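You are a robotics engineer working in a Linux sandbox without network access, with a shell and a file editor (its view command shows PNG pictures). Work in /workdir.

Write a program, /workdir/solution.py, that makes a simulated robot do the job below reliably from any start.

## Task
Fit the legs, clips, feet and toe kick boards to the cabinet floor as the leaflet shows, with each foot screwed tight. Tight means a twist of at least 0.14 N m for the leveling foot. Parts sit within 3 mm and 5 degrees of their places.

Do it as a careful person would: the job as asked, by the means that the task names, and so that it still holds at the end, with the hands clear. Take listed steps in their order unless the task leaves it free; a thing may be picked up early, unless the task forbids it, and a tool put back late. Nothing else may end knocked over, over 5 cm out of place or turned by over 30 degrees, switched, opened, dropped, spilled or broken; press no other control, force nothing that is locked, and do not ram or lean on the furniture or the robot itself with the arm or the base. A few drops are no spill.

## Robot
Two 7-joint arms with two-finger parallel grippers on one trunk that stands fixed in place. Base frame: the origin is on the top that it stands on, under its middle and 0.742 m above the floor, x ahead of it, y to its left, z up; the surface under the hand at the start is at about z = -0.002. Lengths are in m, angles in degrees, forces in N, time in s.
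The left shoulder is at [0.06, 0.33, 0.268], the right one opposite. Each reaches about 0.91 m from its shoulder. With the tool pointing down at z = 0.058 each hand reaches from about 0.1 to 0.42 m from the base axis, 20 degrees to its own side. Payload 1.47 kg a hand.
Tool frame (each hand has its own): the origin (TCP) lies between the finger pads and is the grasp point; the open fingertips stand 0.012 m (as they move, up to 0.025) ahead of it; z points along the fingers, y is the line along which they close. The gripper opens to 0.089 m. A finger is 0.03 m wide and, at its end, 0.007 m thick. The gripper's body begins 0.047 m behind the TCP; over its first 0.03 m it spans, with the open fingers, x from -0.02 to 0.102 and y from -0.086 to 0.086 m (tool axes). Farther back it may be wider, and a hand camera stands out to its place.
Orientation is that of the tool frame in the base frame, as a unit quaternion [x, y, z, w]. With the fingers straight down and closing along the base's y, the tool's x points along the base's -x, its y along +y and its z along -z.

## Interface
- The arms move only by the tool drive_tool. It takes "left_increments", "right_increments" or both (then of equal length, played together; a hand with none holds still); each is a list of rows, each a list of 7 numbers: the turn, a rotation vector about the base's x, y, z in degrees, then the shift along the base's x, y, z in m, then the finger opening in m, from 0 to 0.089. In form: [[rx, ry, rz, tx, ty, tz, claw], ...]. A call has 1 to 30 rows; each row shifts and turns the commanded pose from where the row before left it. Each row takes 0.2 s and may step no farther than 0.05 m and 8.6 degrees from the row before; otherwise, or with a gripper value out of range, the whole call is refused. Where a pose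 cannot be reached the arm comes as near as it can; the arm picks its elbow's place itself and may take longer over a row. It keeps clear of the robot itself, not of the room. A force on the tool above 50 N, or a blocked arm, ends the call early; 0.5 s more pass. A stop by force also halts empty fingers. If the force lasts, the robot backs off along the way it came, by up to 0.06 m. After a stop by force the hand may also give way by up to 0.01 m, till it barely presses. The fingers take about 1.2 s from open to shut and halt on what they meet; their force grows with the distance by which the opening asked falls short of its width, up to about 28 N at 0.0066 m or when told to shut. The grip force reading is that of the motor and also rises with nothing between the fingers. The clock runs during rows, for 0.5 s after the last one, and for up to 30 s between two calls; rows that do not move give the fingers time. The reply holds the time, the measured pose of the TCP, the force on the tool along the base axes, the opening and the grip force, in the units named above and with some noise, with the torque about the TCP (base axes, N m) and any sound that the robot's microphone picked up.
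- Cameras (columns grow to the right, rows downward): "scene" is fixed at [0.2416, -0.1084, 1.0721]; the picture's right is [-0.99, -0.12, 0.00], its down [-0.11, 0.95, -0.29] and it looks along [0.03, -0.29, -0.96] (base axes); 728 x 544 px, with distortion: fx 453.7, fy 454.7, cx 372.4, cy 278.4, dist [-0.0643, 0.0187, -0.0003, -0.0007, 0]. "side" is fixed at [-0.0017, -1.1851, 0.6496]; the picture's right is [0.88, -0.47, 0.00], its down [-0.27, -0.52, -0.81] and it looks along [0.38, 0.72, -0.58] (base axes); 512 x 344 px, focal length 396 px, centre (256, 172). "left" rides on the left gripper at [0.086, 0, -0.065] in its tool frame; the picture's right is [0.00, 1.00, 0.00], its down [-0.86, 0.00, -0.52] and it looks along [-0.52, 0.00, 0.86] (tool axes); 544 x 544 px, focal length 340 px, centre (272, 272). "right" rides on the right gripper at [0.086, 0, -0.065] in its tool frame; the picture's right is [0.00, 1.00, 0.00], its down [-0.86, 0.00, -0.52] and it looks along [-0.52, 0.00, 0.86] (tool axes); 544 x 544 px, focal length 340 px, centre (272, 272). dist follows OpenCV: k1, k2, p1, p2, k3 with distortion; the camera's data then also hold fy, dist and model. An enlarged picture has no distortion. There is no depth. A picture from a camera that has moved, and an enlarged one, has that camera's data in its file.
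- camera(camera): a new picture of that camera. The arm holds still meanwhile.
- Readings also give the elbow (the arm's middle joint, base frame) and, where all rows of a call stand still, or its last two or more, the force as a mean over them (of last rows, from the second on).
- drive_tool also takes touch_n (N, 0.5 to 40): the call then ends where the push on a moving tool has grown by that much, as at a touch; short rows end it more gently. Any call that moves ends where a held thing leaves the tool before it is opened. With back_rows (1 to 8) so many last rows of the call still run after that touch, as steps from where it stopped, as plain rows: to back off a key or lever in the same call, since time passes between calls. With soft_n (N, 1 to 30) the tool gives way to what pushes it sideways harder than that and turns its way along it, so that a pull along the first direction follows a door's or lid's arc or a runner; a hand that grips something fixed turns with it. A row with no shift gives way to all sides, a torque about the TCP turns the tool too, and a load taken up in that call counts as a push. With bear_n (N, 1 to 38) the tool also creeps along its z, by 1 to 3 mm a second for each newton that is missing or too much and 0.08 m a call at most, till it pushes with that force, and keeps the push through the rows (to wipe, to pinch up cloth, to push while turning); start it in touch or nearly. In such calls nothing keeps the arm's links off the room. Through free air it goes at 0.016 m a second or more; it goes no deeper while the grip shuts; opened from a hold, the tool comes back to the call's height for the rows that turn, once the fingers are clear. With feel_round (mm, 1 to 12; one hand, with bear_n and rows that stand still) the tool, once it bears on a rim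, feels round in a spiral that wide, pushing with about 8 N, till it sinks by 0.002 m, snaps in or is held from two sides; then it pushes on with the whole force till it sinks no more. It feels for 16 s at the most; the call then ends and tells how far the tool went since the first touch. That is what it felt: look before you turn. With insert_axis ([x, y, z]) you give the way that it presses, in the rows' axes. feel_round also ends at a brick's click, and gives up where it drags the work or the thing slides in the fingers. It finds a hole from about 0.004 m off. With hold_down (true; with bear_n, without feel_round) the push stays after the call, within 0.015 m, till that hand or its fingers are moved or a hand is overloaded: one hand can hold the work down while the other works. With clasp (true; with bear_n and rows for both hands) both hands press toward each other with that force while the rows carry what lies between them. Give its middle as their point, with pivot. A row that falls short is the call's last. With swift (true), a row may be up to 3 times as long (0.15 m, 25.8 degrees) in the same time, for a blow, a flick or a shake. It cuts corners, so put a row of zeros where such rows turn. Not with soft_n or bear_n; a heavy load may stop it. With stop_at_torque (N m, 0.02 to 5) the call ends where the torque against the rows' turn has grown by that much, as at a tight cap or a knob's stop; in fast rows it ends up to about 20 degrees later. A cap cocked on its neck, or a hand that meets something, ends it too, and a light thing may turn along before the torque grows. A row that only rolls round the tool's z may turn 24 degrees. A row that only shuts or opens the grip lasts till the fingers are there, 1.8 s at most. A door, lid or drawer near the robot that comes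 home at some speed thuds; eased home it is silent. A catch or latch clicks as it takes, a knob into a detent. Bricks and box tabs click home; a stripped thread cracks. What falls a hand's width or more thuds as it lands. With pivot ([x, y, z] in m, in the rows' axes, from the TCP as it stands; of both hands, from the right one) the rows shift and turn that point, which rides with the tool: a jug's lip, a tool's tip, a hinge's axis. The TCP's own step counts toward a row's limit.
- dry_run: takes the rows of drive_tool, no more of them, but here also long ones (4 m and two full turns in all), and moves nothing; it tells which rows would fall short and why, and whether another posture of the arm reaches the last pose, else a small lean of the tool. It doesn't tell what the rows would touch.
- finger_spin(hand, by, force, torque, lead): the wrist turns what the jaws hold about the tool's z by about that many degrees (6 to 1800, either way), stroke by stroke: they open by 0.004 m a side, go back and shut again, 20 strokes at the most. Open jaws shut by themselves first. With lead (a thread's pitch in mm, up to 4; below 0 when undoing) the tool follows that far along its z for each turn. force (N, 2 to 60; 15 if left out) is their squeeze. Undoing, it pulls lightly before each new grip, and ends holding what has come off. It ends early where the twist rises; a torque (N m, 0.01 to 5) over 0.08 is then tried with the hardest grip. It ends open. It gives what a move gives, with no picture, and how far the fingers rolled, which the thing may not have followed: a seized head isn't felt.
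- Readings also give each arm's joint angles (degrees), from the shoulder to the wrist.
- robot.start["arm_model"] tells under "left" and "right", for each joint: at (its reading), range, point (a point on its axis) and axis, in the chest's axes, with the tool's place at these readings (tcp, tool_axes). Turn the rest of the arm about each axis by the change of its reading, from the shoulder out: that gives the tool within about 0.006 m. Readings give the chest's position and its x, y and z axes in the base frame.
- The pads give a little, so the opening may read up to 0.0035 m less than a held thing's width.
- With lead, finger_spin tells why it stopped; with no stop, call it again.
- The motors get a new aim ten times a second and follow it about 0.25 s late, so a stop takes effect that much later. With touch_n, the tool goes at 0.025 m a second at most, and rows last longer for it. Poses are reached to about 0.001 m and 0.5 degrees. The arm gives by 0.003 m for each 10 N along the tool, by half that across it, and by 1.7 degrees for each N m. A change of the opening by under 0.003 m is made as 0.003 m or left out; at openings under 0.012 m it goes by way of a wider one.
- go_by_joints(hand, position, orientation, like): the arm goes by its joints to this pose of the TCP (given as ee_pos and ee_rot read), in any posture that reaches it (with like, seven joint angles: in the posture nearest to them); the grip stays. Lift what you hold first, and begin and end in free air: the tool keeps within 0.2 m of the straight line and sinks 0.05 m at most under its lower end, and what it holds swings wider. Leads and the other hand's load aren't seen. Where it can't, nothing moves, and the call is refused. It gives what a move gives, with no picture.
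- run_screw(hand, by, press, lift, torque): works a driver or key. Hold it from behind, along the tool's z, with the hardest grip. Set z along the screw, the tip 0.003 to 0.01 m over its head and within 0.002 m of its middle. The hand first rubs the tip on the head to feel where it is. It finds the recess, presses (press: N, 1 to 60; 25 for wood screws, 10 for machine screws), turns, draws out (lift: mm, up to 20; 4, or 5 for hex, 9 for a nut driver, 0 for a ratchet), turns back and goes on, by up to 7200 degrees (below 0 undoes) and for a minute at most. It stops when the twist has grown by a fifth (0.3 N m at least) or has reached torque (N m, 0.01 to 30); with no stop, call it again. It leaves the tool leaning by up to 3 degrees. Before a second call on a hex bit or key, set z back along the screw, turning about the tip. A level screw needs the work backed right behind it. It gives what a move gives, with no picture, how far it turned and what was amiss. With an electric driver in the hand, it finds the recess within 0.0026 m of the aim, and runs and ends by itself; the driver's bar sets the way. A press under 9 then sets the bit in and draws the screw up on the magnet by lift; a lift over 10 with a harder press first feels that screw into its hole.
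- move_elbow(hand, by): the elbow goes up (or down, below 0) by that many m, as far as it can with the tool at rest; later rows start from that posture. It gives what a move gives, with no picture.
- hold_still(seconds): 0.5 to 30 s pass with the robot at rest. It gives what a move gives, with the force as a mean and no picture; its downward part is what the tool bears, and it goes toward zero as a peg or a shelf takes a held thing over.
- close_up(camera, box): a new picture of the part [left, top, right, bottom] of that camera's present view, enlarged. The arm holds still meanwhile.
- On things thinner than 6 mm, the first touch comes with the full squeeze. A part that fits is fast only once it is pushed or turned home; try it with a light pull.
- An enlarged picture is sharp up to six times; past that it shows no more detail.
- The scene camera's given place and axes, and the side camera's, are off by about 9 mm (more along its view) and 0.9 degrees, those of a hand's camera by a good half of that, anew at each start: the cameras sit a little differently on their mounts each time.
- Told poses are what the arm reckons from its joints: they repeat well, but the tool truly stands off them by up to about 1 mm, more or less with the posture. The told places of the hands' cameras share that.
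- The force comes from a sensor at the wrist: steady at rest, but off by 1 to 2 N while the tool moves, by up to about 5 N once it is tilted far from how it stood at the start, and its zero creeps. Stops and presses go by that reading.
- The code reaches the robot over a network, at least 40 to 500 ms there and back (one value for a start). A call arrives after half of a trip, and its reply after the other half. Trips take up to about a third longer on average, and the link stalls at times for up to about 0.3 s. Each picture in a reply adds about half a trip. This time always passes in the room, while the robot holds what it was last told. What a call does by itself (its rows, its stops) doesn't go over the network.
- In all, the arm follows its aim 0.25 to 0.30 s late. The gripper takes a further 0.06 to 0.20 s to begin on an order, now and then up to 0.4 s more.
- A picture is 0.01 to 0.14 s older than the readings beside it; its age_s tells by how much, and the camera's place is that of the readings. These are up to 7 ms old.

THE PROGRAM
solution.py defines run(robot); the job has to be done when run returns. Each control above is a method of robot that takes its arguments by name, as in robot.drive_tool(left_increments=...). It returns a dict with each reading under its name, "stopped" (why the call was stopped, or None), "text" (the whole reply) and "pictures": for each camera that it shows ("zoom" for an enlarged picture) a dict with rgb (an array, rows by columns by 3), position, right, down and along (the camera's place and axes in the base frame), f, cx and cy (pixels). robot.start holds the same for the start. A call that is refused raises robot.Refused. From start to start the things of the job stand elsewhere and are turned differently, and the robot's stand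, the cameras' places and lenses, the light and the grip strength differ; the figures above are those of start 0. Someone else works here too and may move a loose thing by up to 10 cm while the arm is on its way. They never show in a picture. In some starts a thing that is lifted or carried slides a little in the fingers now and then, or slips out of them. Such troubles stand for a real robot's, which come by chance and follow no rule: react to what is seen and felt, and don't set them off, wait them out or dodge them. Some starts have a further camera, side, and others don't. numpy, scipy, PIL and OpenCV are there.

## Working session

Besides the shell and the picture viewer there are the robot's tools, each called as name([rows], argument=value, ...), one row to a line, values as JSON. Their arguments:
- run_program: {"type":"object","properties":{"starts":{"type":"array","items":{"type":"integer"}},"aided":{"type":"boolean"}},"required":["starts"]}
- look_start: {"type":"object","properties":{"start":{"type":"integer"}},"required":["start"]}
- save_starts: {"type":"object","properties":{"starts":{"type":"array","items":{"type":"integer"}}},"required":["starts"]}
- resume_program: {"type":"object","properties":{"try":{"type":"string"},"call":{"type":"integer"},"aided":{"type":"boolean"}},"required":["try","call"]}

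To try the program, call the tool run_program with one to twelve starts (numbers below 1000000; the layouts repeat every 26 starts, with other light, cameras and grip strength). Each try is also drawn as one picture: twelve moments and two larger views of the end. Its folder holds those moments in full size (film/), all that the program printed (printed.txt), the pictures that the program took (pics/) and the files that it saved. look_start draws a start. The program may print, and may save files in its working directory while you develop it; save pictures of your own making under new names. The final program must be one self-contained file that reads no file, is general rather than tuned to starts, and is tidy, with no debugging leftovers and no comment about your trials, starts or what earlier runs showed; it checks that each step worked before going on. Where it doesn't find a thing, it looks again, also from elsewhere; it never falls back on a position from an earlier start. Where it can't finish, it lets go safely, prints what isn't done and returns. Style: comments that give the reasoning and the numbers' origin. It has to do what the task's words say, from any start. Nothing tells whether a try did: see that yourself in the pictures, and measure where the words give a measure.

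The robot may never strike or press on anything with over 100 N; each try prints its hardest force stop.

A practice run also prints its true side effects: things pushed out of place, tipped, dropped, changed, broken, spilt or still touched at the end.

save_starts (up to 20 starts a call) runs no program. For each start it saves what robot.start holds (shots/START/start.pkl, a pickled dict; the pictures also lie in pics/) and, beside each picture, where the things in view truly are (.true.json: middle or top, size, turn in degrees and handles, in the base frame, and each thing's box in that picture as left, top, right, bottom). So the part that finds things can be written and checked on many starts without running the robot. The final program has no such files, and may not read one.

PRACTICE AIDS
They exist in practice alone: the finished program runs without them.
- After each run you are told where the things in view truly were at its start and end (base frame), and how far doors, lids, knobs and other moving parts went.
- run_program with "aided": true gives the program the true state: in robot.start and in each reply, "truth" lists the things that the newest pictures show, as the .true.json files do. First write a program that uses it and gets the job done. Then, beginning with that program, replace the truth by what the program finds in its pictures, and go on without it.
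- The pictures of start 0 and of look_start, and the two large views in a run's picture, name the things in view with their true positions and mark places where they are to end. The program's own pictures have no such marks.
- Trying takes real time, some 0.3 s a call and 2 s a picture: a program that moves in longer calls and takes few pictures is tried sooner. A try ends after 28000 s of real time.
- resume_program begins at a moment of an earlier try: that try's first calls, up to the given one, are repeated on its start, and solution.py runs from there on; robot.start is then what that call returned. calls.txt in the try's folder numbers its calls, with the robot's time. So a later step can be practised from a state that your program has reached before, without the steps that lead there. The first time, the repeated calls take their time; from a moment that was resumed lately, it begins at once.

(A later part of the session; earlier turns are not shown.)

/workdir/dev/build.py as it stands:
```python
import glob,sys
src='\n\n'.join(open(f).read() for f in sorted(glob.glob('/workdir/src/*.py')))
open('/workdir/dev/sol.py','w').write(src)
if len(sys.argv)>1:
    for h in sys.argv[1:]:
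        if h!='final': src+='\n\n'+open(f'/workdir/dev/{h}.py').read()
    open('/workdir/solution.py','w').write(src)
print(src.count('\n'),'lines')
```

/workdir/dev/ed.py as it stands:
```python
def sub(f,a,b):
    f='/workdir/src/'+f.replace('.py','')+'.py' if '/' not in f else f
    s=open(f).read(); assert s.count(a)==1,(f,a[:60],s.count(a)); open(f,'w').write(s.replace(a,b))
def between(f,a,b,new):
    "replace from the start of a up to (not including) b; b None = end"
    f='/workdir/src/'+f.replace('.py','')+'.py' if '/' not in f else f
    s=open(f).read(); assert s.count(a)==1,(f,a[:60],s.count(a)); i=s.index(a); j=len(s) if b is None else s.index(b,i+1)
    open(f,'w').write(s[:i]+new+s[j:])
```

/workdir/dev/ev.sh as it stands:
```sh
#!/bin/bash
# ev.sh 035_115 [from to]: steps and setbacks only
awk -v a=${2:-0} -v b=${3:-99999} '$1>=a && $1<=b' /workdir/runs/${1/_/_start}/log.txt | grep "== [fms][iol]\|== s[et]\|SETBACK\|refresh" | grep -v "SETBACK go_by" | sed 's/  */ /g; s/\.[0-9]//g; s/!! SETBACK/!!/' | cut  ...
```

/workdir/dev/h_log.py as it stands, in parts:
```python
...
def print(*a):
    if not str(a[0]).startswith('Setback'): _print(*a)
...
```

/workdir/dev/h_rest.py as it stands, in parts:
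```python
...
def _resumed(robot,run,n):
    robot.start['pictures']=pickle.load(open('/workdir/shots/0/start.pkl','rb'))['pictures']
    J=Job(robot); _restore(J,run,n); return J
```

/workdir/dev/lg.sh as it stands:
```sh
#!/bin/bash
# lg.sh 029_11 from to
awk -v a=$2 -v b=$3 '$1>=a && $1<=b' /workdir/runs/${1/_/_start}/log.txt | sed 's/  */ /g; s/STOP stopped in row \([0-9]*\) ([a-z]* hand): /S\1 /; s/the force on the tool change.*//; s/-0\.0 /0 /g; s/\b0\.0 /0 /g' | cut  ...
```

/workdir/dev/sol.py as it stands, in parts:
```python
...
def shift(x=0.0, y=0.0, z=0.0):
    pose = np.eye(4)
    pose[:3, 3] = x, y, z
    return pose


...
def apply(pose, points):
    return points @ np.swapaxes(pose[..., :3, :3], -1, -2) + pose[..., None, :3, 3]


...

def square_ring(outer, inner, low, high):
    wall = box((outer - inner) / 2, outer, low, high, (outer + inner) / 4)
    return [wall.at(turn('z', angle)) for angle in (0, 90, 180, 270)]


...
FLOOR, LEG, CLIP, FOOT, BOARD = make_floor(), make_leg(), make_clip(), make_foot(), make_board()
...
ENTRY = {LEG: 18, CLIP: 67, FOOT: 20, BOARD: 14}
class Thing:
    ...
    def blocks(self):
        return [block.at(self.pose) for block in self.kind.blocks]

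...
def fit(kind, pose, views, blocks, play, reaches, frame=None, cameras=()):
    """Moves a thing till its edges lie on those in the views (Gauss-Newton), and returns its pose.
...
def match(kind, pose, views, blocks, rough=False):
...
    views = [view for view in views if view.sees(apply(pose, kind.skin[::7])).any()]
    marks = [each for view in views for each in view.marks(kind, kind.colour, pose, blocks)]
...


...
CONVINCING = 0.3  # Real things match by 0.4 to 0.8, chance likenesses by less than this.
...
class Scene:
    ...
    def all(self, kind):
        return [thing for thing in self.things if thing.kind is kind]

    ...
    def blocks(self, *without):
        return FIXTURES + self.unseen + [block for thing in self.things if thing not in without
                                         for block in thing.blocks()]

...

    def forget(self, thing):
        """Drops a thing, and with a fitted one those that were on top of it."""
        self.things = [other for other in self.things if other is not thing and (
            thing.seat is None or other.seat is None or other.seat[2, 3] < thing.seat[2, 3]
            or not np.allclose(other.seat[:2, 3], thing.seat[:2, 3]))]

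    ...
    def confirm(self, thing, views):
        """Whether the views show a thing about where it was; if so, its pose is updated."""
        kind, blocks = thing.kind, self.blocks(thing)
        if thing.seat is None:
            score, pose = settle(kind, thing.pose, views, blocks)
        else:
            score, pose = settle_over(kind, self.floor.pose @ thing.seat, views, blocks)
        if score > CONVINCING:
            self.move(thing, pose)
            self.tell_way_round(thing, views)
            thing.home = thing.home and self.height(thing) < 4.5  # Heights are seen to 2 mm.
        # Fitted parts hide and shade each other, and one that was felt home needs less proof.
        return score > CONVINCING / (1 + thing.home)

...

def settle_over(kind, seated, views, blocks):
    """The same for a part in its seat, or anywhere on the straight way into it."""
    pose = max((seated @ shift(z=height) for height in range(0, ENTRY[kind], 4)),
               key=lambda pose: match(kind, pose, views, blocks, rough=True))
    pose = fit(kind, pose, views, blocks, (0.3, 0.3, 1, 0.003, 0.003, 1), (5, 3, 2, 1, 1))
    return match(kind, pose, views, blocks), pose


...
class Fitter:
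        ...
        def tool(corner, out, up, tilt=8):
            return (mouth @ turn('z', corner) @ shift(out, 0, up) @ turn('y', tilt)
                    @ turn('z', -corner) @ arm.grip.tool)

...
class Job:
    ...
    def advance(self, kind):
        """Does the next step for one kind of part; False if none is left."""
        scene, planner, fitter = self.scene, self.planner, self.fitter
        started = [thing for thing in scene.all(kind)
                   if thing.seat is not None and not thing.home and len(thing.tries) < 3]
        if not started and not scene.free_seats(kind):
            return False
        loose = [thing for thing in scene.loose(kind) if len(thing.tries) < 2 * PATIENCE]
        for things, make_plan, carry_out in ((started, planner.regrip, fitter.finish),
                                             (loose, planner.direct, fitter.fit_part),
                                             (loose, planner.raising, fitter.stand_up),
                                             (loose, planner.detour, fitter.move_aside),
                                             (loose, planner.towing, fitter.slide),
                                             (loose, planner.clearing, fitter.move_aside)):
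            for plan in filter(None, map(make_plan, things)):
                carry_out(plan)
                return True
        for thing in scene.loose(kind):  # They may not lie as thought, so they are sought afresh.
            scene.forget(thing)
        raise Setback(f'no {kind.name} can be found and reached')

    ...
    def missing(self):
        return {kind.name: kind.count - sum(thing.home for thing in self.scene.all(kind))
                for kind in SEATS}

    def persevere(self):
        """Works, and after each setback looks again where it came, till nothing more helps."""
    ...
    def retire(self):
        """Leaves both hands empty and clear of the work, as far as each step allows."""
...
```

```bash
cd /workdir && cat dev/h_log.py && dev/lg.sh 037_116 630 660 | cut -c1-170 | head -40
```

```text
# ---- dev logging hook
import pickle,time,traceback
_LOG=None; _ST=dict(t=0,n=0,truth={},views=[],F=None)
_print=print
def print(*a):
    if not str(a[0]).startswith('Setback'): _print(*a)
PATIENCE=5
def _log(*a): _print('%4d %6.1f'%(_ST['n'],_ST['t']),*a,file=_LOG,flush=True)
def _f(v,k=1): return ' '.join(('%%.%df'%k)%x for x in np.ravel(v))
def _p(T): return '[%s|%.1f t%.1f]'%(_f(T[:3,3]),heading(T),np.degrees(np.arccos(min(abs(T[2,2]),1))))
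class _Robot:
    def __init__(s,r): s.r=r; s.start=r.start; s.Refused=r.Refused
    def __getattr__(s,name):
        def f(**k):
            _ST['n']+=1
            try: rep=getattr(s.r,name)(**k)
            except s.Refused as e: _log('REFUSED',name,e,'from',_f(_ST['J'].mover.busy.joints),'to',_f(np.array(k.get('like',0))*_ST['J'].mover.busy.signs),'w',_ST['J'].mover.busy.width); raise
            _ST['t']=rep.get('time_s',_ST['t']); h=k.get('hand') or next((x[:-11] for x in k if x.endswith('_increments')),None)
            if rep.get('truth') and rep.get('pictures'): _ST['truth']=rep['truth']
            if h and h+'_ee_pos' in rep:
                T=shift(*1000*np.array(rep[h+'_ee_pos'])); T[:3,:3]=Rotation.from_quat(rep[h+'_ee_rot']).as_matrix()
                rows=k.get(h+'_increments'); o={a:b for a,b in k.items() if a in('touch_n','bear_n','stop_at_torque','feel_round','soft_n')}
                _log('  ',h[0],'go' if rows is None else 'd%d(%s)'%(len(rows),_f(np.sum(rows,0)[2:6]*[1,1e3,1e3,1e3])),' '.join('%s%s'%(a[:2],b) for a,b in o.items()),_p(T),'F',_f(rep[h+'_force']),'T%.2f'%rep[h+'_torque'][2],'w%.1f'%(1000*rep[h+'_gripper_width']),'STOP '+rep['stopped'][:60]+(' .. '+rep['stopped'][60:260] if 'feel_round' in k else '') if rep['stopped'] else '',*[l for l in rep['text'].split('\n') if l.startswith('heard')])
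            return rep
        return f
def _wrap(cls,name,show):
    g=getattr(cls,name)
    def f(s,*a,**k):
        before=show(s,None,*a) if show else _log('==',name,*[x.kind.name+_p(x.pose) if isinstance(x,Thing) else x.name if isinstance(x,(Arm,Kind)) else 'g%d'%[i for G in GRIPS.values() for i,q in enumerate(G) if q is x][0] if isinstance(x,Grip) else _p(x) if isinstance(x,np.ndarray) and x.shape==(4,4) else '' for x in a])
        r=g(s,*a,**k)
        if show: show(s,(before,r),*a)
        return r
    setattr(cls,name,f)
def _true(t):
    c=[(1000*np.array(x['centre']),x) for x in _ST['truth'] if x['name'].split()[-1]==t.kind.name.split()[-1]]
    if not c: return ''
    c,x=min(c,key=lambda c:norm(c[0]-t.middle())); return 'true-est %s tilt %s'%(_f(c-t.middle()),x['tilt'])
def _confirm(s,r,t,views,*a):
    if r is None: return t.pose
    _log('  confirm',t.kind.name,r[1],'m%.2f'%match(t.kind,t.pose,views,s.blocks(t)),'step',_f(step_to(r[0],t.pose)),_true(t))
def _hold(s,r,arm,view):
    if r is None: return arm.grip.tool
    m=shift(*arm.held.kind.middle); T=arm.tool@inv(arm.grip.tool)
    _log('  hold m%.2f slid %.1f'%(edge_match(arm.held.kind,T,[view],()),r[1]),'step',_f(step_to(inv(r[0])@m,inv(arm.grip.tool)@m)[[0,1,2,4]]),_true(Thing(arm.held.kind,T)))
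def _pic(s,r,arm,*a):
    if r is None: return
    v=r[1]; S=s.scene
    _ST['views'].append(dict(n=_ST['n'],arm=arm.name,pic={k:x for k,x in _ST['pic'].items() if k!='rgb'},png=cv2.imencode('.png',_ST['pic']['rgb'],[cv2.IMWRITE_PNG_COMPRESSION,1])[1],balls=np.float32(v.balls),tool=arm.tool,error=v.camera.error,table=S.table,truth=_ST['truth'],
        things=[(t.kind.name,t.pose,t.seat is not None) for t in S.things],held=S.things.index(arm.held) if arm.held else None,hold=arm.grip and inv(arm.grip.tool),grip=arm.grip and tuple(arm.grip),home=[t.home for t in S.things]))
_vi=View.__init__
def _vinit(s,p,*a): _ST['pic']=p; _vi(s,p,*a)
View.__init__=_vinit
def _survey(s,r):
    if r is None: return _log('== survey')
    _log('table %.2f'%s.scene.table,*[_f(step_to(np.eye(4),c.error),2)+';' for c in s.cameras.values()])
    for t in s.scene.things: _log('  ',t.kind.name,_p(t.pose))
_wrap(Scene,'confirm',_confirm); _wrap(Fitter,'check_hold',_hold); _wrap(Watcher,'picture',_pic); _wrap(Watcher,'survey',_survey)
def _plan(s,r,p):
    if r is None: _log('==',_ST['nm'],p.arm.name,p.thing.kind.name+_p(p.thing.pose),'g%d'%([i for i,q in enumerate(GRIPS[p.thing.kind]) if q is p.grip]+[-1])[0],_p(p.goal))
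for _n in 'fit_part finish move_aside slide stand_up'.split():
    _wrap(Fitter,_n,lambda s,r,p,n=_n:(_ST.update(nm=n),_plan(s,r,p)))
for _n in 'set_in set_down'.split(): _wrap(Fitter,_n,None)
def _refresh(s,r,*a):
    if r is None: return list(s.things)
    _log('  refresh',len(a[0]),'views; gone',*[t.kind.name+_p(t.pose) for t in r[0] if t not in s.things],'new',*[t.kind.name+_p(t.pose)+'S'*(t.seat is not None) for t in s.things if t not in r[0]])
_wrap(Scene,'refresh',_refresh)
_si=Setback.__init__
def _sinit(s,m): _log('!! SETBACK',m); _si(s,m)
Setback.__init__=_sinit
_ji=Job.__init__
def _jinit(s,r): _ST['J']=s; _ji(s,r)
Job.__init__=_jinit
_run=run
def run(robot):
    global _LOG
    _LOG=open('log.txt','w'); t=time.time(); c=time.process_time()
    try: _run(_Robot(robot))
    except Exception as e: _log(traceback.format_exc()); print('CRASH',repr(e)[:200])
    _log('end real %.0f cpu %.0f'%(time.time()-t,time.process_time()-c)); pickle.dump(_ST['views'],open('views.pkl','wb'))
631 confirm board True m0.54 step -0.7 0.3 0 0 0 0.1 true-est 0.1 -0.5 -0.1 tilt 0
632 r d21(-0.2 -0.5 0.4 -100.9) to5 [347.2 -536.8 127.8|8.9 t0.2] F -0.4 0 0 T-0.02 w27.6 
633 confirm board True m0.51 step -0.1 0 0 0 0 0 true-est 0.2 -0.5 -0.1 tilt 0
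634 r d9(0.3 -0.2 0.3 -39.1) to5 [347.0 -536.6 89.4|8.9 t0.2] F -0.3 -0.3 0.1 T-0.01 w27.6 
635 r d1(0 0 0 0.0) [347.0 -536.6 89.4|9.4 t0.2] F -0.1 -0.6 0 T-0.04 w11.9 
636 r d8(0 0 0 140.0) [347.1 -536.5 229.5|9.4 t0.2] F -0.5 -0.3 -2.3 T-0.02 w11.9 
637 r go [439.1 -367.8 243.7|87.1 t0.3] F -0.5 -0.3 -2.1 T-0.03 w11.9 
637 !! SETBACK FORCED DROP board [439.5 -367.9 158.1|87.1 t0.3]
638 r d3(1.0 3.4 16.6 0.6) [442.3 -350.9 244.7|88.3 t6.0] F -0.3 -0.1 -0.1 T-0.03 w36.4 
639 r d1(0 0 0 0.0) [442.2 -351.0 244.6|88.3 t6.0] F -0.4 -0.1 0 T-0.03 w0.0 
639 !! SETBACK a board slipped out of the fingers
640 r d1(0 0 0 0.0) [442.2 -351.0 244.5|88.3 t6.0] F -0.4 -0.2 -0.1 T-0.03 w16.1 
641 r go [441.3 -205.8 296.3|90.1 t20.1] F -0.3 -0.5 -0.3 T-0.02 w16.1 
644 r go [477.0 -350.8 327.9|-0.2 t0.2] F -0.4 0 -0.2 T-0.02 w16.1 
647 r go [442.6 -496.7 296.0|-90.0 t20.1] F -0.2 -0.1 0 T-0.04 w16.1 
650 r go [407.4 -351.2 327.2|179.9 t0.2] F -0.4 -0.3 0 T-0.01 w16.1 
652 confirm cabinet floor True m0.51 step -0.5 0 0 0 0 0 true-est 0.5 -0.3 -0.6 tilt 0
652 confirm board True m0.51 step -0.8 0.3 0 0 0 0.1 true-est -0.2 -1.1 -0.1 tilt 0
652 confirm board stand True m0.71 step -0.4 0 0 0 0 0.1 true-est 0.1 -0.1 -0.6 tilt 0
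652 confirm foot True m0.66 step -0.3 0.1 -1.4 0 0 0 true-est -0.4 -0.8 -0.1 tilt 0
652 confirm foot True m0.66 step -0.1 0 -1.4 0 0 0 true-est -0.2 -0.5 0.1 tilt 0
652 confirm foot True m0.65 step 0 0.2 -1.2 0 0 0 true-est 0.2 -0.5 -0.6 tilt 0
652 confirm foot True m0.65 step 0 0.1 -0.9 0 0 0 true-est 0.8 -0.2 -0.3 tilt 0
652 confirm board False m0.09 step 0 0 0 0 0 0 true-est 48.2 -67.3 -24.1 tilt 127
652 confirm board False m0.02 step 0 0 0 0 0 0 true-est 37.8 216.6 -13.1 tilt 0
652 refresh 4 views; gone new
653 r go [27.5 -701.9 362.2|-94.9 t0.3] F -0.2 -0.3 -0.2 T-0.03 w16.1 
655 l go [244.0 431.2 358.8|20.3 t20.1] F -0.2 1.0 0.4 T-0.05 w88.9 
658 l go [499.2 210.6 428.3|89.9 t20.0] F 0.4 0.7 0.2 T0.01 w88.9 
```

```bash
cd /workdir && cat > dev/h_x.py <<'EOF'
def _run(robot):
    J=_resumed(robot,_RUN,_N); J.mover.busy=J.mover.arms[_ARM]
    for t in J.scene.things: t.sure=1.5
    la=J.watcher.look_again
    J.watcher.look_again=lambda p: la(np.r_[J.mover.busy.tool[:2,3],J.scene.table] if p is None else p)
    J.persevere(); J.retire(); print(J.missing())
_RUN,_N,_ARM='037_start116',643,0
EOF
python3 dev/build.py h_log h_rest h_x; sed -n 638,643p runs/037_start116/calls.txt | cut -c1-120
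```

```text
2311 lines
638 1281.3 s drive_tool
639 1282.8 s drive_tool
640 1284.0 s drive_tool
641 1285.7 s go_by_joints
642 1287.0 s hold_still
643 1287.0 s camera
```

resume_program(try="037_start116", call=640, aided=true)

```text
start 116: the program ran to its end; ended at 2578 s after 659 calls; force stops 0; side effects: none; picture: runs/039_start116/film.png
truly, at the start (base frame, m): cabinet floor middle [0.342, -0.355, 0.017], turned -83.0 degrees; cabinet leg middle [0.147, -0.269, 0.04], turned -149.0 degrees; toe kick clip middle [0.115, -0.593, 0.005], turned 12.0 degrees; cabinet leg middle [0.301, 0.075, 0.04], turned -73.0 degrees; toe kick clip middle [0.347, -0.772, 0.005], turned -12.0 degrees; cabinet leg middle [0.231, -0.043, 0.04], turned -93.0 degrees; toe kick clip middle [0.407, -0.718, 0.005], turned 7.0 degrees; cabinet leg middle [0.08, -0.141, 0.04], turned -155.0 degrees; toe kick clip middle [0.483, -0.695, 0.005], turned -10.0 degrees; toe kick board middle [0.288, -0.15, 0.048], turned 180.0 degrees; toe kick board middle [0.346, -0.53, 0.048], turned 9.0 degrees; leveling foot middle [0.179, -0.451, 0.015], turned -44.0 degrees; leveling foot middle [0.475, -0.788, 0.015], turned 90.0 degrees; leveling foot middle [0.139, -0.814, 0.015], turned 34.0 degrees; leveling foot middle [0.264, -0.768, 0.015], turned 29.0 degrees; leaflet middle [0.568, -0.106, 0.13], turned 96.0 degrees
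truly, at the end (base frame, m): cabinet floor middle [0.345, -0.354, 0.017], turned -83.0 degrees; cabinet leg middle [0.304, -0.45, 0.061], turned -84.0 degrees; toe kick clip middle [0.271, -0.272, 0.044], turned -85.0 degrees; cabinet leg middle [0.282, -0.271, 0.061], turned 5.0 degrees; toe kick clip middle [0.418, -0.435, 0.044], turned 97.0 degrees; cabinet leg middle [0.382, -0.258, 0.062], turned -83.0 degrees; toe kick clip middle [0.394, -0.257, 0.046], turned 97.0 degrees; cabinet leg middle [0.408, -0.436, 0.061], turned -173.0 degrees; toe kick clip middle [0.294, -0.451, 0.045], turned -84.0 degrees; toe kick board middle [0.484, -0.335, 0.051], turned 100.0 degrees; toe kick board middle [0.491, -0.409, 0.025], turned 93.0 degrees; leveling foot middle [0.408, -0.436, 0.1], turned 48.0 degrees; leveling foot middle [0.379, -0.259, 0.102], turned 168.0 degrees; leveling foot middle [0.282, -0.271, 0.1], turned 34.0 degrees; leveling foot middle [0.304, -0.45, 0.1], turned 119.0 degrees
{'leg': np.int64(1), 'clip': np.int64(1), 'foot': np.int64(1), 'board': 2}
```

```bash
cd /workdir && dev/ev.sh 039_116 | head -50
```

```text
12 refresh 4 views; gone new board[445 -411 58|91 t52]
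12 == fit_part right board[288 -141 2|-180 t0] g0 [0 -101 18|0 t0]
28 == set_in right [443 -341 16|97 t0]
37 == finish right board[444 -341 20|97 t0] g0 [0 -101 18|0 t0]
40 !! a board is not where it was
52 refresh 4 views; gone board[444 -341 20|97 t0] board[445 -411 58|91 t52] new board[441 -344 41|100 t84] board[443 -412 27|93 t78]
52 == move_aside right board[441 -344 41|100 t84] g72 [280 10 4|0 t90]
64 == set_down right [280 10 4|0 t90]
70 == stand_up right board[280 10 4|0 t90] g-1 [280 16 -1|0 t0]
94 refresh 4 views; gone new
94 == fit_part right board[279 21 -1|-0 t0] g0 [0 -101 18|0 t0]
108 == set_in right [444 -341 16|97 t0]
111 !! a board did not go in
112 == set_down right [300 28 -1|0 t0]
131 refresh 4 views; gone new
131 == fit_part right board[300 28 -1|0 t0] g0 [0 -101 18|0 t0]
140 !! a board slipped out of the fingers
153 refresh 4 views; gone new board[297 -64 -2|12 t0]
153 == fit_part right board[297 -64 -2|12 t0] g0 [0 -101 18|0 t0]
167 == set_in right [444 -341 16|97 t0]
177 == finish right board[444 -340 23|97 t0] g0 [0 -101 18|0 t0]
182 !! a board is not where it was
196 refresh 4 views; gone foot[384 -257 82|97 t0] board[445 -340 27|97 t0] new
246 refresh 19 views; gone leg[385 -257 19|97 t0] clip[385 -258 37|7 t0] new
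260 refresh 4 views; gone new clip[700 -396 16|-89 t60]
272 refresh 4 views; gone board[445 -411 27|92 t78] new board[440 -341 44|99 t87] board[581 -534 22|-177 t88]
272 !! no leg can be found and reached
284 refresh 4 views; gone new
334 refresh 19 views; gone new
350 refresh 4 views; gone new
362 refresh 4 views; gone new
362 !! no leg can be found and reached
376 refresh 4 views; gone new leg[54 -363 13|4 t90]
427 refresh 19 views; gone new
443 refresh 4 views; gone new
460 refresh 4 views; gone new
467 !! no leg can be found and reached
479 refresh 4 views; gone new
529 refresh 19 views; gone new
541 refresh 4 views; gone new
556 refresh 4 views; gone new
556 !! no leg can be found and reached
574 refresh 4 views; gone new
626 refresh 19 views; gone new
639 refresh 4 views; gone new
655 refresh 4 views; gone new
655 !! no leg can be found and reached
```

```bash
cd /workdir && cat src/40_vision.py; dev/lg.sh 039_116 196 196 | cut -c1-130
```

```text
# ---------------------------------------------------------------- seeing

# Colours as ranges of log(red / green), log(blue / green) and log(green), less the green mat's:
# that takes out the light and the camera's cast. Read from pictures of each material.
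COLOURS = {'mat': ((-0.10, -0.05, -1.0), (0.05, 0.03, 0.4)),
           'wood': ((0.18, -0.45, -0.8), (0.50, -0.14, 0.8)),
           'gold': ((0.20, -1.20, -0.8), (0.60, -0.45, 1.5)),
           'steel': ((0.15, 0.05, -0.3), (0.22, 0.12, 1.5)),
           'black': ((0.13, 0.03, -3.0), (0.25, 0.14, 0.15)),
           'grey': ((0.11, 0.06, -0.1), (0.22, 0.14, 0.5)),
           'white': ((0.12, -0.02, 0.35), (0.25, 0.17, 1.2))}
COLOUR_FADE = np.float32([0.06, 0.05, 0.3])  # Beyond its range a colour fades out over this.
ABOVE = np.array([0, 0, 3000.0])
CORNERS = np.array(list(itertools.product((-1, 1), repeat=3)))


def tones(rgb):
    red, green, blue = cv2.split(np.log(cv2.GaussianBlur(np.float32(rgb), (0, 0), 0.9) + 4))
    # Near the top of the scale (log 259 = 5.55) things are brighter than they read.
    return np.dstack([red - green, blue - green, green + 2 * np.maximum(green - 5.4, 0)])


def faint(brightness):
    """The step in grey levels that counts as half an edge; the grain makes a third of it."""
    return 3 + 0.065 * brightness


def sample(image, pixels):
    """The image at these sub-pixel places (a 2D array of them)."""
    return cv2.remap(image, np.float32(pixels), None, cv2.INTER_LINEAR,
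                     borderMode=cv2.BORDER_REPLICATE)


def told_pose(picture):
    pose = shift(*1000 * np.array(picture['position']))
    axes = np.array([picture['right'], picture['down'], picture['along']]).T
    pose[:3, :3] = Rotation.from_matrix(axes).as_matrix()
    return pose


class Camera:
    """A hand's camera: where it is said to sit, how far it is off that, and how it shows the mat."""

    def __init__(self, picture, tool):
        self.mount = inv(tool) @ told_pose(picture)
        self.error = np.eye(4)
        self.mats = []

    def mat_tone(self, tone):
        """The cast stays the same, but the exposure changes from picture to picture."""
        tone = tone[::4, ::4]
        green = (tone[..., 0] + tone[..., 1] < -0.18) & (tone[..., 0] < -0.06)
        if green.mean() > 0.15 or not self.mats:
            self.mats.append(np.median(tone[green], 0))
        return np.float32([*np.median(self.mats, 0)[:2], self.mats[-1][2]])


class View:
    """A picture, with the robot's own parts (balls) marked in it."""

    def __init__(self, picture, camera, balls):
        self.camera, self.told = camera, told_pose(picture)
        # The told centre counts from the picture's corner, OpenCV from its first pixel's middle.
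        self.f, self.centre = picture['f'], np.array([picture['cx'], picture['cy']]) - 0.5
        self.shape = picture['rgb'].shape[1::-1]
        tone = tones(picture['rgb'])
        self.tone = tone - camera.mat_tone(tone)
        # Grey parts can be just as bright as the mat, so hue gets more weight than brightness.
        mix = np.float32([[0.33, 0.33, 0.33], [1.5, -1.5, 0], [0, -0.8, 0.8]])
        self.image = cv2.GaussianBlur(np.float32(picture['rgb']), (0, 0), 0.7) @ mix.T
        self.balls = balls
        self.mark_robot()

    def mark_robot(self):
        self.robot_depth = np.full(self.tone.shape[:2], 1e4, np.float32)
        pixels, depths = self.project(self.balls[:, :3])
        for i in np.argsort(-depths):
            radius = 1.15 * self.balls[i, 3]
            if depths[i] > 2 * radius and np.abs(pixels[i]).max() < 5000:
                cv2.circle(self.robot_depth, tuple(map(int, pixels[i])),
                           int(radius * self.f / depths[i]), float(depths[i]), -1)

    def pose(self):
        return self.told @ self.camera.error

    def project(self, points):
        pose = self.pose()
        local = (points - pose[:3, 3]) @ pose[:3, :3]
        return local[..., :2] / np.maximum(local[..., 2:], 1) * self.f + self.centre, local[..., 2]

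    def sees(self, points, blocks=()):
        """Which points are in the picture and hidden neither by the robot nor by these blocks."""
        pixels, depths = self.project(points)
        seen = ((pixels > 4) & (pixels < np.subtract(self.shape, 5))).all(1) & (depths > 20)
        if seen.any():
            seen &= depths < sample(self.robot_depth, pixels[None].round())[0]
            eye, middle = self.pose()[:3, 3], points.mean(0)
            line, spread = unit(middle - eye), norm(points - middle, axis=1).max()
            for block in blocks:
                off = block.pose[:3, 3] - eye
                if norm(off - off @ line * line) < spread + norm(block.half):
                    seen &= ~block.hides(points, eye, -0.5)
        return seen

    def likeness(self, colour, pixels=None):
        """From 0 to 1, how well the picture has this colour: all over, or at these places."""
        tone = self.tone if pixels is None else sample(self.tone, pixels)
        low, high = np.float32(COLOURS[colour])
        beyond = np.maximum(low - tone, tone - high) / COLOUR_FADE
        return np.clip(1 - np.maximum(np.maximum(beyond[..., 0], beyond[..., 1]), beyond[..., 2]),
                       0, 1)

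    def outline(self, kind, pose, blocks):
        if not self.sees(apply(pose, kind.skin[::7])).any():
            return (), ()
        points, across = kind.outline(pose, self.pose()[:3, 3])
        seen = self.sees(points, blocks)
        return points[seen], across[seen]

    def marks(self, kind, colour, pose, blocks):
        """How well each of a thing's marks of one colour has it, of those that show."""
        points = kind.tops(colour, pose, self.pose()[:3, 3])
        points = points[self.sees(points, blocks)]
        return self.likeness(colour, self.project(points[None])[0])[0] if len(points) else ()

    def evidence(self, kind, known, table):
        """For the coarse search, a small picture and the matrix that projects into it. It holds
        the kind's colour, the heading of level edges (as cosine and sine of twice the angle) and
        a weight, which is 0 on the robot and on what the known things account for."""
        weight = self.robot_depth > 5000
        for thing in known:
            covered = np.zeros(weight.shape, np.uint8)
            for block in thing.blocks():
                pixels, depths = self.project(apply(block.pose, block.half * CORNERS))
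                if depths.min() > 10 and block.pose[2, 3] > table:
                    cv2.fillConvexPoly(covered, cv2.convexHull(np.int32(pixels)), 1)
            if kind.colour not in thing.kind.marks and thing.kind is not LEAFLET:
                covered[cv2.dilate(self.likeness(kind.colour), np.ones((7, 7))) > 0.5] = 0
            weight &= cv2.dilate(covered, np.ones((3, 3))) == 0
        pose = self.pose()
        size = min(int(self.shape[0] * (pose[2, 3] - table) / self.f * 2 / kind.grain), 544)
        scale = size / self.shape[0]
        image, like, weight = (cv2.resize(np.float32(each), None, fx=scale, fy=scale,
                                          interpolation=cv2.INTER_AREA)
                               for each in (self.image, self.likeness(kind.colour), weight))
        f, (cx, cy) = self.f * scale, (self.centre + 0.5) * scale - 0.5
        v, u = np.indices(like.shape, np.float32)[..., None]
        du, dv = cv2.Sobel(image, -1, 1, 0) / 4, cv2.Sobel(image, -1, 0, 1) / 4
        right, down, along = np.complex64(pose[0, :3] + 1j * pose[1, :3])
        edge = ((du * right + dv * down - (du * (u - cx) + dv * (v - cy)) / f * along) ** 2).sum(2)
        edge /= np.abs(edge) + faint(image[..., 0]) ** 2
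        return (np.float32(np.dstack([like, edge.real, edge.imag, weight > 0]) * weight[..., None]),
                np.array([[f, 0, cx], [0, f, cy], [0, 0, 1]]) @ inv(pose)[:3])

    def find_edges(self, points, across, colour, reach):
        """For each point: how far across (mm) the picture's edge is, how clear it is (0 to 1)
        and how large a pixel is there. Near edges with the thing's colour inside are preferred."""
        pixel = self.project(points)[1] / self.f
        reach = np.maximum(reach, 2.5 * pixel)
        count = int(np.clip(np.median(reach / pixel), 5, 30))
        steps = np.arange(-count - 1, count + 2) / count
        offsets = steps * reach[:, None]
        pixels = self.project(points[:, None] + offsets[..., None] * across[:, None])[0]
        # The contrast over two pixels, averaged along the edge to quieten the grain.
        way = unit(pixels[:, -1:] - pixels[:, :1])
        side = 2 * way[..., ::-1] * [1, -1]
        span = way * np.maximum(reach / count / pixel, 1)[:, None, None]
        contrast = norm(sum(sample(self.image, pixels + k * side + span)
                            - sample(self.image, pixels + k * side - span)
                            for k in (-1, 0, 1)), axis=2) / 3
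        before, here, after = contrast[:, :-2], contrast[:, 1:-1], contrast[:, 2:]
        weak = faint(sample(self.image, pixels[:, 1:-1])[..., 0])
        clear = (here >= before) * (here > after) * here ** 2 / (here ** 2 + weak ** 2)
        inside = self.likeness(colour, pixels[:, 1:-1] - 1.5 * span)
        pick = (clear * (0.5 + inside) * np.exp(-1.5 * steps[1:-1] ** 2)).argmax(1)
        pick = np.arange(len(points)), pick
        peak = (before - after)[pick] / (2 * (before + after - 2 * here)[pick] - 1e-6)
        return offsets[:, 1:-1][pick] + np.clip(peak, -1, 1) * reach / count, clear[pick], pixel


def bare(points, views):
    """At which of these points two or more views show the mat."""
    return sum(view.likeness('mat', view.project(points[None])[0])[0] * view.sees(points)
               for view in views) > 1.5


def levers(frame, points, across):
    """How far each point goes across its edge for a unit step in each of a frame's six ways."""
    points, across = (points - frame[:3, 3]) @ frame[:3, :3], across @ frame[:3, :3]
    return np.c_[across, np.radians(np.cross(points, across))]


def fit(kind, pose, views, blocks, play, reaches, frame=None, cameras=()):
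    """Moves a thing till its edges lie on those in the views (Gauss-Newton), and returns its pose.

    play: how far off it may be in the six ways of `frame` (by default level, at its middle).
    reaches: how far to look for edges in each round.  cameras: their errors are fitted too.
    """
    frame = shift(*Thing(kind, pose).middle()) if frame is None else frame
    # The task gives a hand camera's error as about 5 mm and 0.5 degrees.
    firmness = np.concatenate([play, *[(4, 4, 4, 0.5, 0.5, 0.5)] * len(cameras)]) ** -2.0
    state = np.concatenate([np.zeros(6), *[step_to(np.eye(4), each.error) for each in cameras]])
    in_frame = inv(frame) @ pose
    for reach in reaches:
        rows, misses, weights, scales = [], [], [], []
        for view in views:
            points, across = view.outline(kind, pose, blocks)
            if len(points) < 8:
                continue
            miss, clear, pixel = view.find_edges(points, across, kind.colour, reach)
            rows.append(np.hstack([levers(frame, points, across),
                                   *[-levers(view.pose(), points, across) * (each is view.camera)
                                     for each in cameras]]))
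            misses.append(miss)
            # An edge is found to about a pixel, and the shapes are right to about 0.3 mm.
            weights.append(clear / (pixel ** 2 + 0.3 ** 2))
            scales.append(np.maximum(reach / 3, 0.7 * pixel))
        if not rows:
            break
        rows = np.vstack(rows)
        misses, weights, scales = map(np.concatenate, (misses, weights, scales))
        step = np.zeros(len(state))
        for width in (3, 1.5, 1, 1):  # Edges that disagree with the rest count less and less.
            weighted = rows.T * weights / (1 + ((misses - rows @ step) / scales / width) ** 2) ** 2
            step = np.linalg.solve(weighted @ rows + np.diag(firmness),
                                   weighted @ misses - firmness * state)
        state += step
        pose = frame @ moved(np.eye(4), state[:6]) @ in_frame
        for camera, error in zip(cameras, state[6:].reshape(-1, 6)):
            camera.error = moved(np.eye(4), error)
    return pose


def edge_match(kind, pose, views, blocks, rough=False):
    """From 0 to 1, how much of the thing's outline the views show in place."""
    slack = kind.grain * (0.75 if rough else 0.25)
    # Edges are summed by their heading, so that one long line doesn't pass for a whole outline.
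    # A handful of points proves nothing either, so ten misses are added.
    found, wanted = np.zeros((2, 2)), 5 * np.eye(2)
    for view in views:
        points, across = view.outline(kind, pose, blocks)
        if len(points) >= 8:
            miss, clear, pixel = view.find_edges(points, across, kind.colour, 2 * slack)
            hits = clear * np.exp(-0.5 * (miss / np.maximum(pixel, slack)) ** 2)
            found += across[:, :2].T * hits @ across[:, :2]
            wanted += across[:, :2].T @ across[:, :2]
    return np.sqrt(abs(det(found)) / det(wanted))


def match(kind, pose, views, blocks, rough=False):
    """From 0 to 1, how well the views show the thing there: edges in place, and colour right."""
    views = [view for view in views if view.sees(apply(pose, kind.skin[::7])).any()]
    marks = [each for view in views for each in view.marks(kind, kind.colour, pose, blocks)]
    return edge_match(kind, pose, views, blocks, rough) * np.mean(marks or [0])


def guesses(kind, views, known, table, area, rests):
    """For each of these ways for a thing to lie, its likeliest poses in an area (two corners).

    The views are laid over each other on level planes. On the plane through a real edge or top
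    face they agree, and there the thing's outline is tried at each place and heading.
    """
    grain = kind.grain
    rim = int(kind.size * 0.75 / grain) + 2
    low = np.array(area[0]) - rim * grain
    nx, ny = (np.subtract(area[1], area[0]) / grain).astype(int) + 1
    evidence = [view.evidence(kind, known, table) for view in views if rests]

    @functools.cache
    def plane(level):
        grid = np.array([[grain, 0, low[0]], [0, grain, low[1]],
                         [0, 0, table + level * grain], [0, 0, 1]])
        *sums, weight = cv2.split(sum(
            cv2.warpPerspective(image, lens @ grid, (nx + 2 * rim, ny + 2 * rim),
                                flags=cv2.INTER_LINEAR | cv2.WARP_INVERSE_MAP)
            for image, lens in evidence))
        return np.array(sums) / (weight + 0.5)

    def at(points):
        for i, j, level in np.round(points / grain).astype(int) + [rim, rim, 0]:
            yield plane(level)[:, j:j + ny, i:i + nx]

    for rest in rests:
        points, across = kind.outline(rest, ABOVE)
        tops = kind.tops(kind.colour, rest, ABOVE)[:24]
        some = np.random.default_rng(0).permutation(len(points))[:70]
        period = 360 / kind.spins if abs(rest[2, 2]) > 0.99 else 360
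        best, best_yaw = np.zeros((2, ny, nx), np.float32)
        for yaw in np.arange(0, period, np.degrees(3 * grain / kind.size)):
            spin = turn('z', yaw)
            angles = np.float32(2 * (np.arctan2(across[some, 1], across[some, 0]) + np.radians(yaw)))
            edges = sum(cell[1] * np.cos(angle) + cell[2] * np.sin(angle)
                        for cell, angle in zip(at(apply(spin, points[some])), angles)) / len(some)
            score = edges * sum(cell[0] for cell in at(apply(spin, tops))) / len(tops)
            best_yaw[score > best] = yaw
            best = np.maximum(best, score)
        peaks = np.argwhere((best == cv2.dilate(best, np.ones((7, 7)))) & (best > 0.04))
        yield [shift(area[0][0] + i * grain, area[0][1] + j * grain, table)
               @ turn('z', float(best_yaw[j, i])) @ rest
               for j, i in peaks[np.argsort(-best[tuple(peaks.T)])[:80]]]
196 confirm cabinet floor True m0.70 step 0.2 -0.1 0 0 0 -0.1 true-est 0.5 -0.4 -0.6 tilt 0
196 confirm board stand True m0.71 step -0.1 0.1 0 0 0 0 true-est 0 -0.2 -0.6 tilt 0
196 confirm board stand True m0.69 step -0.5 0.7 0 0 0 -0.1 true-est 58.8 -395.3 -0.6 tilt 0
196 confirm foot True m0.65 step 0 0.6 -0.1 0 0 0 true-est 0.1 -0.1 0.1 tilt 0
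196 confirm foot True m0.66 step 0 0.1 0 0 0 0 true-est -0.1 -0.6 0.1 tilt 0
196 confirm foot False m0.14 step 0 0 0 0 0 0 true-est -5.7 -1.2 1.6 tilt 4
196 confirm foot True m0.67 step 0 0.1 -0.2 0 0 0 true-est 0.7 -0.3 -0.2 tilt 0
196 confirm board True m0.39 step 1.9 0.8 0 0 0 -0.6 true-est 0.1 0.3 -0.2 tilt 101
196 confirm board False m0.11 step 0 0 0 0 0 0 true-est 46.1 6.7 -21.5 tilt 92
196 confirm foot False m0.14 step 0 0 0 0 0 0 true-est -6.0 -1.3 0.4 tilt 4
196 confirm board False m0.14 step 0 0 0 0 0 0 true-est 46.2 6.7 -10.1 tilt 92
196 confirm board False m0.03 step 0 0 0 0 0 0 true-est 232.8 30.5 -10.1 tilt 92
196 refresh 4 views; gone foot[384.7 -257.8 82.9|97.2 t0.0] board[445.1 -340.7 27.5|97.6 t0.0] new
```

```bash
cd /workdir && cat > /tmp/e.py <<'EOF'
from ed import *
sub('90_job','''        for things, make_plan, carry_out in ((started, planner.regrip, fitter.finish),
''','''        in_the_way = list(filter(scene.on_work, loose))
        for things, make_plan, carry_out in ((started, planner.regrip, fitter.finish),
                                             (in_the_way, planner.direct, fitter.fit_part),
                                             (in_the_way, planner.detour, fitter.move_aside),
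''')
sub('45_scene','''    def forget(self, thing):''','''    def on_work(self, thing):
        """Whether some of a thing lies over the cabinet floor."""
        skin = apply(inv(self.floor.pose) @ thing.pose, thing.kind.skin)
        return (np.abs(skin[:, :2]) < FLOOR.blocks[0].half[:2]).all(1).any()

    def forget(self, thing):''')
sub('45_scene','settle_over(kind, self.floor.pose @ thing.seat, views, blocks)','settle_over(kind, self.floor.pose, thing.seat, views, blocks)')
between('45_scene','def settle_over','def square','''def settle_over(kind, floor, seat, views, blocks):
    """The same for a part in its seat, or anywhere on the straight way into it. A leg has play in
    its socket, so it may lean by a few degrees with all that it bears."""
    start = max((floor @ seat @ shift(z=height) for height in range(0, ENTRY[kind], 4)),
                key=lambda pose: match(kind, pose, views, blocks, rough=True))
    pose = fit(kind, start, views, blocks, (0.3, 0.3, 1, 0.003, 0.003, 1), (5, 3, 2, 1, 1))
    if match(kind, pose, views, blocks) < CONVINCING and len(views) > 2:
        pose = fit(kind, start, views, blocks, (0.1, 0.1, 1, 1, 1, 1), (8, 5, 3, 2, 1, 1),
                   floor @ shift(*seat[:2, 3], 21))
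        pose = pose if pose[2, 2] > np.cos(np.radians(5)) else start
    return match(kind, pose, views, blocks), pose


''')
EOF
PYTHONPATH=dev python3 /tmp/e.py && python3 dev/build.py && cat dev/t_rum.py && python3 dev/t_rum.py 039_116:183-196
```

```text
2212 lines
import sys; sys.path.insert(0,'/workdir/dev')
from t_hole import *
# t_rum.py run:a-b : redo the refresh with these views
run,ns=sys.argv[1].split(':'); a,b=map(int,ns.split('-')); V=list(iv(run.replace('_','_start'),lambda r:a<=r['n']<=b)); S=V[0].S
c=np.mean([v.pose()[:3,3]+v.pose()[:3,:3]@[0,-100,400] for v in V],0); old=list(S.things); t0=time.time()
S.refresh(V,square(c,260) if len(V)<9 else S.area()); T=[x for v in V for x in v.rec['truth']]
def d(t):
    C=[x for x in T if x['name'].split()[-1]==t.kind.name.split()[-1]]
    x=min(C,key=lambda x:norm(1000*np.array(x['centre'])-t.middle())) if C else dict(centre=0,tilt=0)
    return '%s %s t%.0f m%.2f sure%.1f true-est %s t%s'%(t.kind.name,t.middle().round(),np.degrees(np.arccos(np.clip(t.pose[2,2],-1,1))),match(t.kind,t.pose,V,S.blocks(t)),t.sure,(1000*np.array(x['centre'])-t.middle()).round(),x['tilt'])
print(sys.argv[1],len(V),'%.0fs'%(time.time()-t0),'gone',[d(t) for t in old if t not in S.things],'new',[d(t) for t in S.things if t not in old],'lacks',[k.name for k in SEATS if S.lacks(k)])
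039_116:183-196 4 8s gone ['board [ 438. -342.   72.] t0 m0.11 sure0.0 true-est [ 46.   7. -21.] t92'] new [] lacks ['board']
```

```bash
cd /workdir; python3 dev/build.py h_log h_rest h_x
```

```text
2324 lines
```

resume_program(try="037_start116", call=640, aided=true)

```text
start 116: the program ran to its end; ended at 1501 s after 114 calls; force stops 0; side effects: none; picture: runs/040_start116/film.png
truly, at the start (base frame, m): cabinet floor middle [0.342, -0.355, 0.017], turned -83.0 degrees; cabinet leg middle [0.147, -0.269, 0.04], turned -149.0 degrees; toe kick clip middle [0.115, -0.593, 0.005], turned 12.0 degrees; cabinet leg middle [0.301, 0.075, 0.04], turned -73.0 degrees; toe kick clip middle [0.347, -0.772, 0.005], turned -12.0 degrees; cabinet leg middle [0.231, -0.043, 0.04], turned -93.0 degrees; toe kick clip middle [0.407, -0.718, 0.005], turned 7.0 degrees; cabinet leg middle [0.08, -0.141, 0.04], turned -155.0 degrees; toe kick clip middle [0.483, -0.695, 0.005], turned -10.0 degrees; toe kick board middle [0.288, -0.15, 0.048], turned 180.0 degrees; toe kick board middle [0.346, -0.53, 0.048], turned 9.0 degrees; leveling foot middle [0.179, -0.451, 0.015], turned -44.0 degrees; leveling foot middle [0.475, -0.788, 0.015], turned 90.0 degrees; leveling foot middle [0.139, -0.814, 0.015], turned 34.0 degrees; leveling foot middle [0.264, -0.768, 0.015], turned 29.0 degrees; leaflet middle [0.568, -0.106, 0.13], turned 96.0 degrees
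truly, at the end (base frame, m): cabinet floor middle [0.344, -0.355, 0.017], turned -83.0 degrees; cabinet leg middle [0.304, -0.451, 0.061], turned -85.0 degrees; toe kick clip middle [0.271, -0.273, 0.044], turned -85.0 degrees; cabinet leg middle [0.281, -0.272, 0.061], turned 6.0 degrees; toe kick clip middle [0.417, -0.436, 0.044], turned 97.0 degrees; cabinet leg middle [0.384, -0.259, 0.061], turned -82.0 degrees; toe kick clip middle [0.394, -0.257, 0.044], turned 98.0 degrees; cabinet leg middle [0.407, -0.437, 0.061], turned -173.0 degrees; toe kick clip middle [0.293, -0.452, 0.045], turned -85.0 degrees; toe kick board middle [0.437, -0.343, 0.061], turned 97.0 degrees; toe kick board middle [0.251, -0.365, 0.061], turned -82.0 degrees; leveling foot middle [0.407, -0.437, 0.1], turned 48.0 degrees; leveling foot middle [0.384, -0.259, 0.1], turned 169.0 degrees; leveling foot middle [0.281, -0.272, 0.1], turned 34.0 degrees; leveling foot middle [0.304, -0.451, 0.1], turned 119.0 degrees
{'leg': np.int64(0), 'clip': np.int64(0), 'foot': np.int64(0), 'board': np.int64(0)}
```

```bash
cd /workdir && python3 dev/build.py h_log && df -h . | tail -1 && du -sh runs
```

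```text
2293 lines
/dev/vda        252G  9.3G   72G  12% /
7.2G	runs
```

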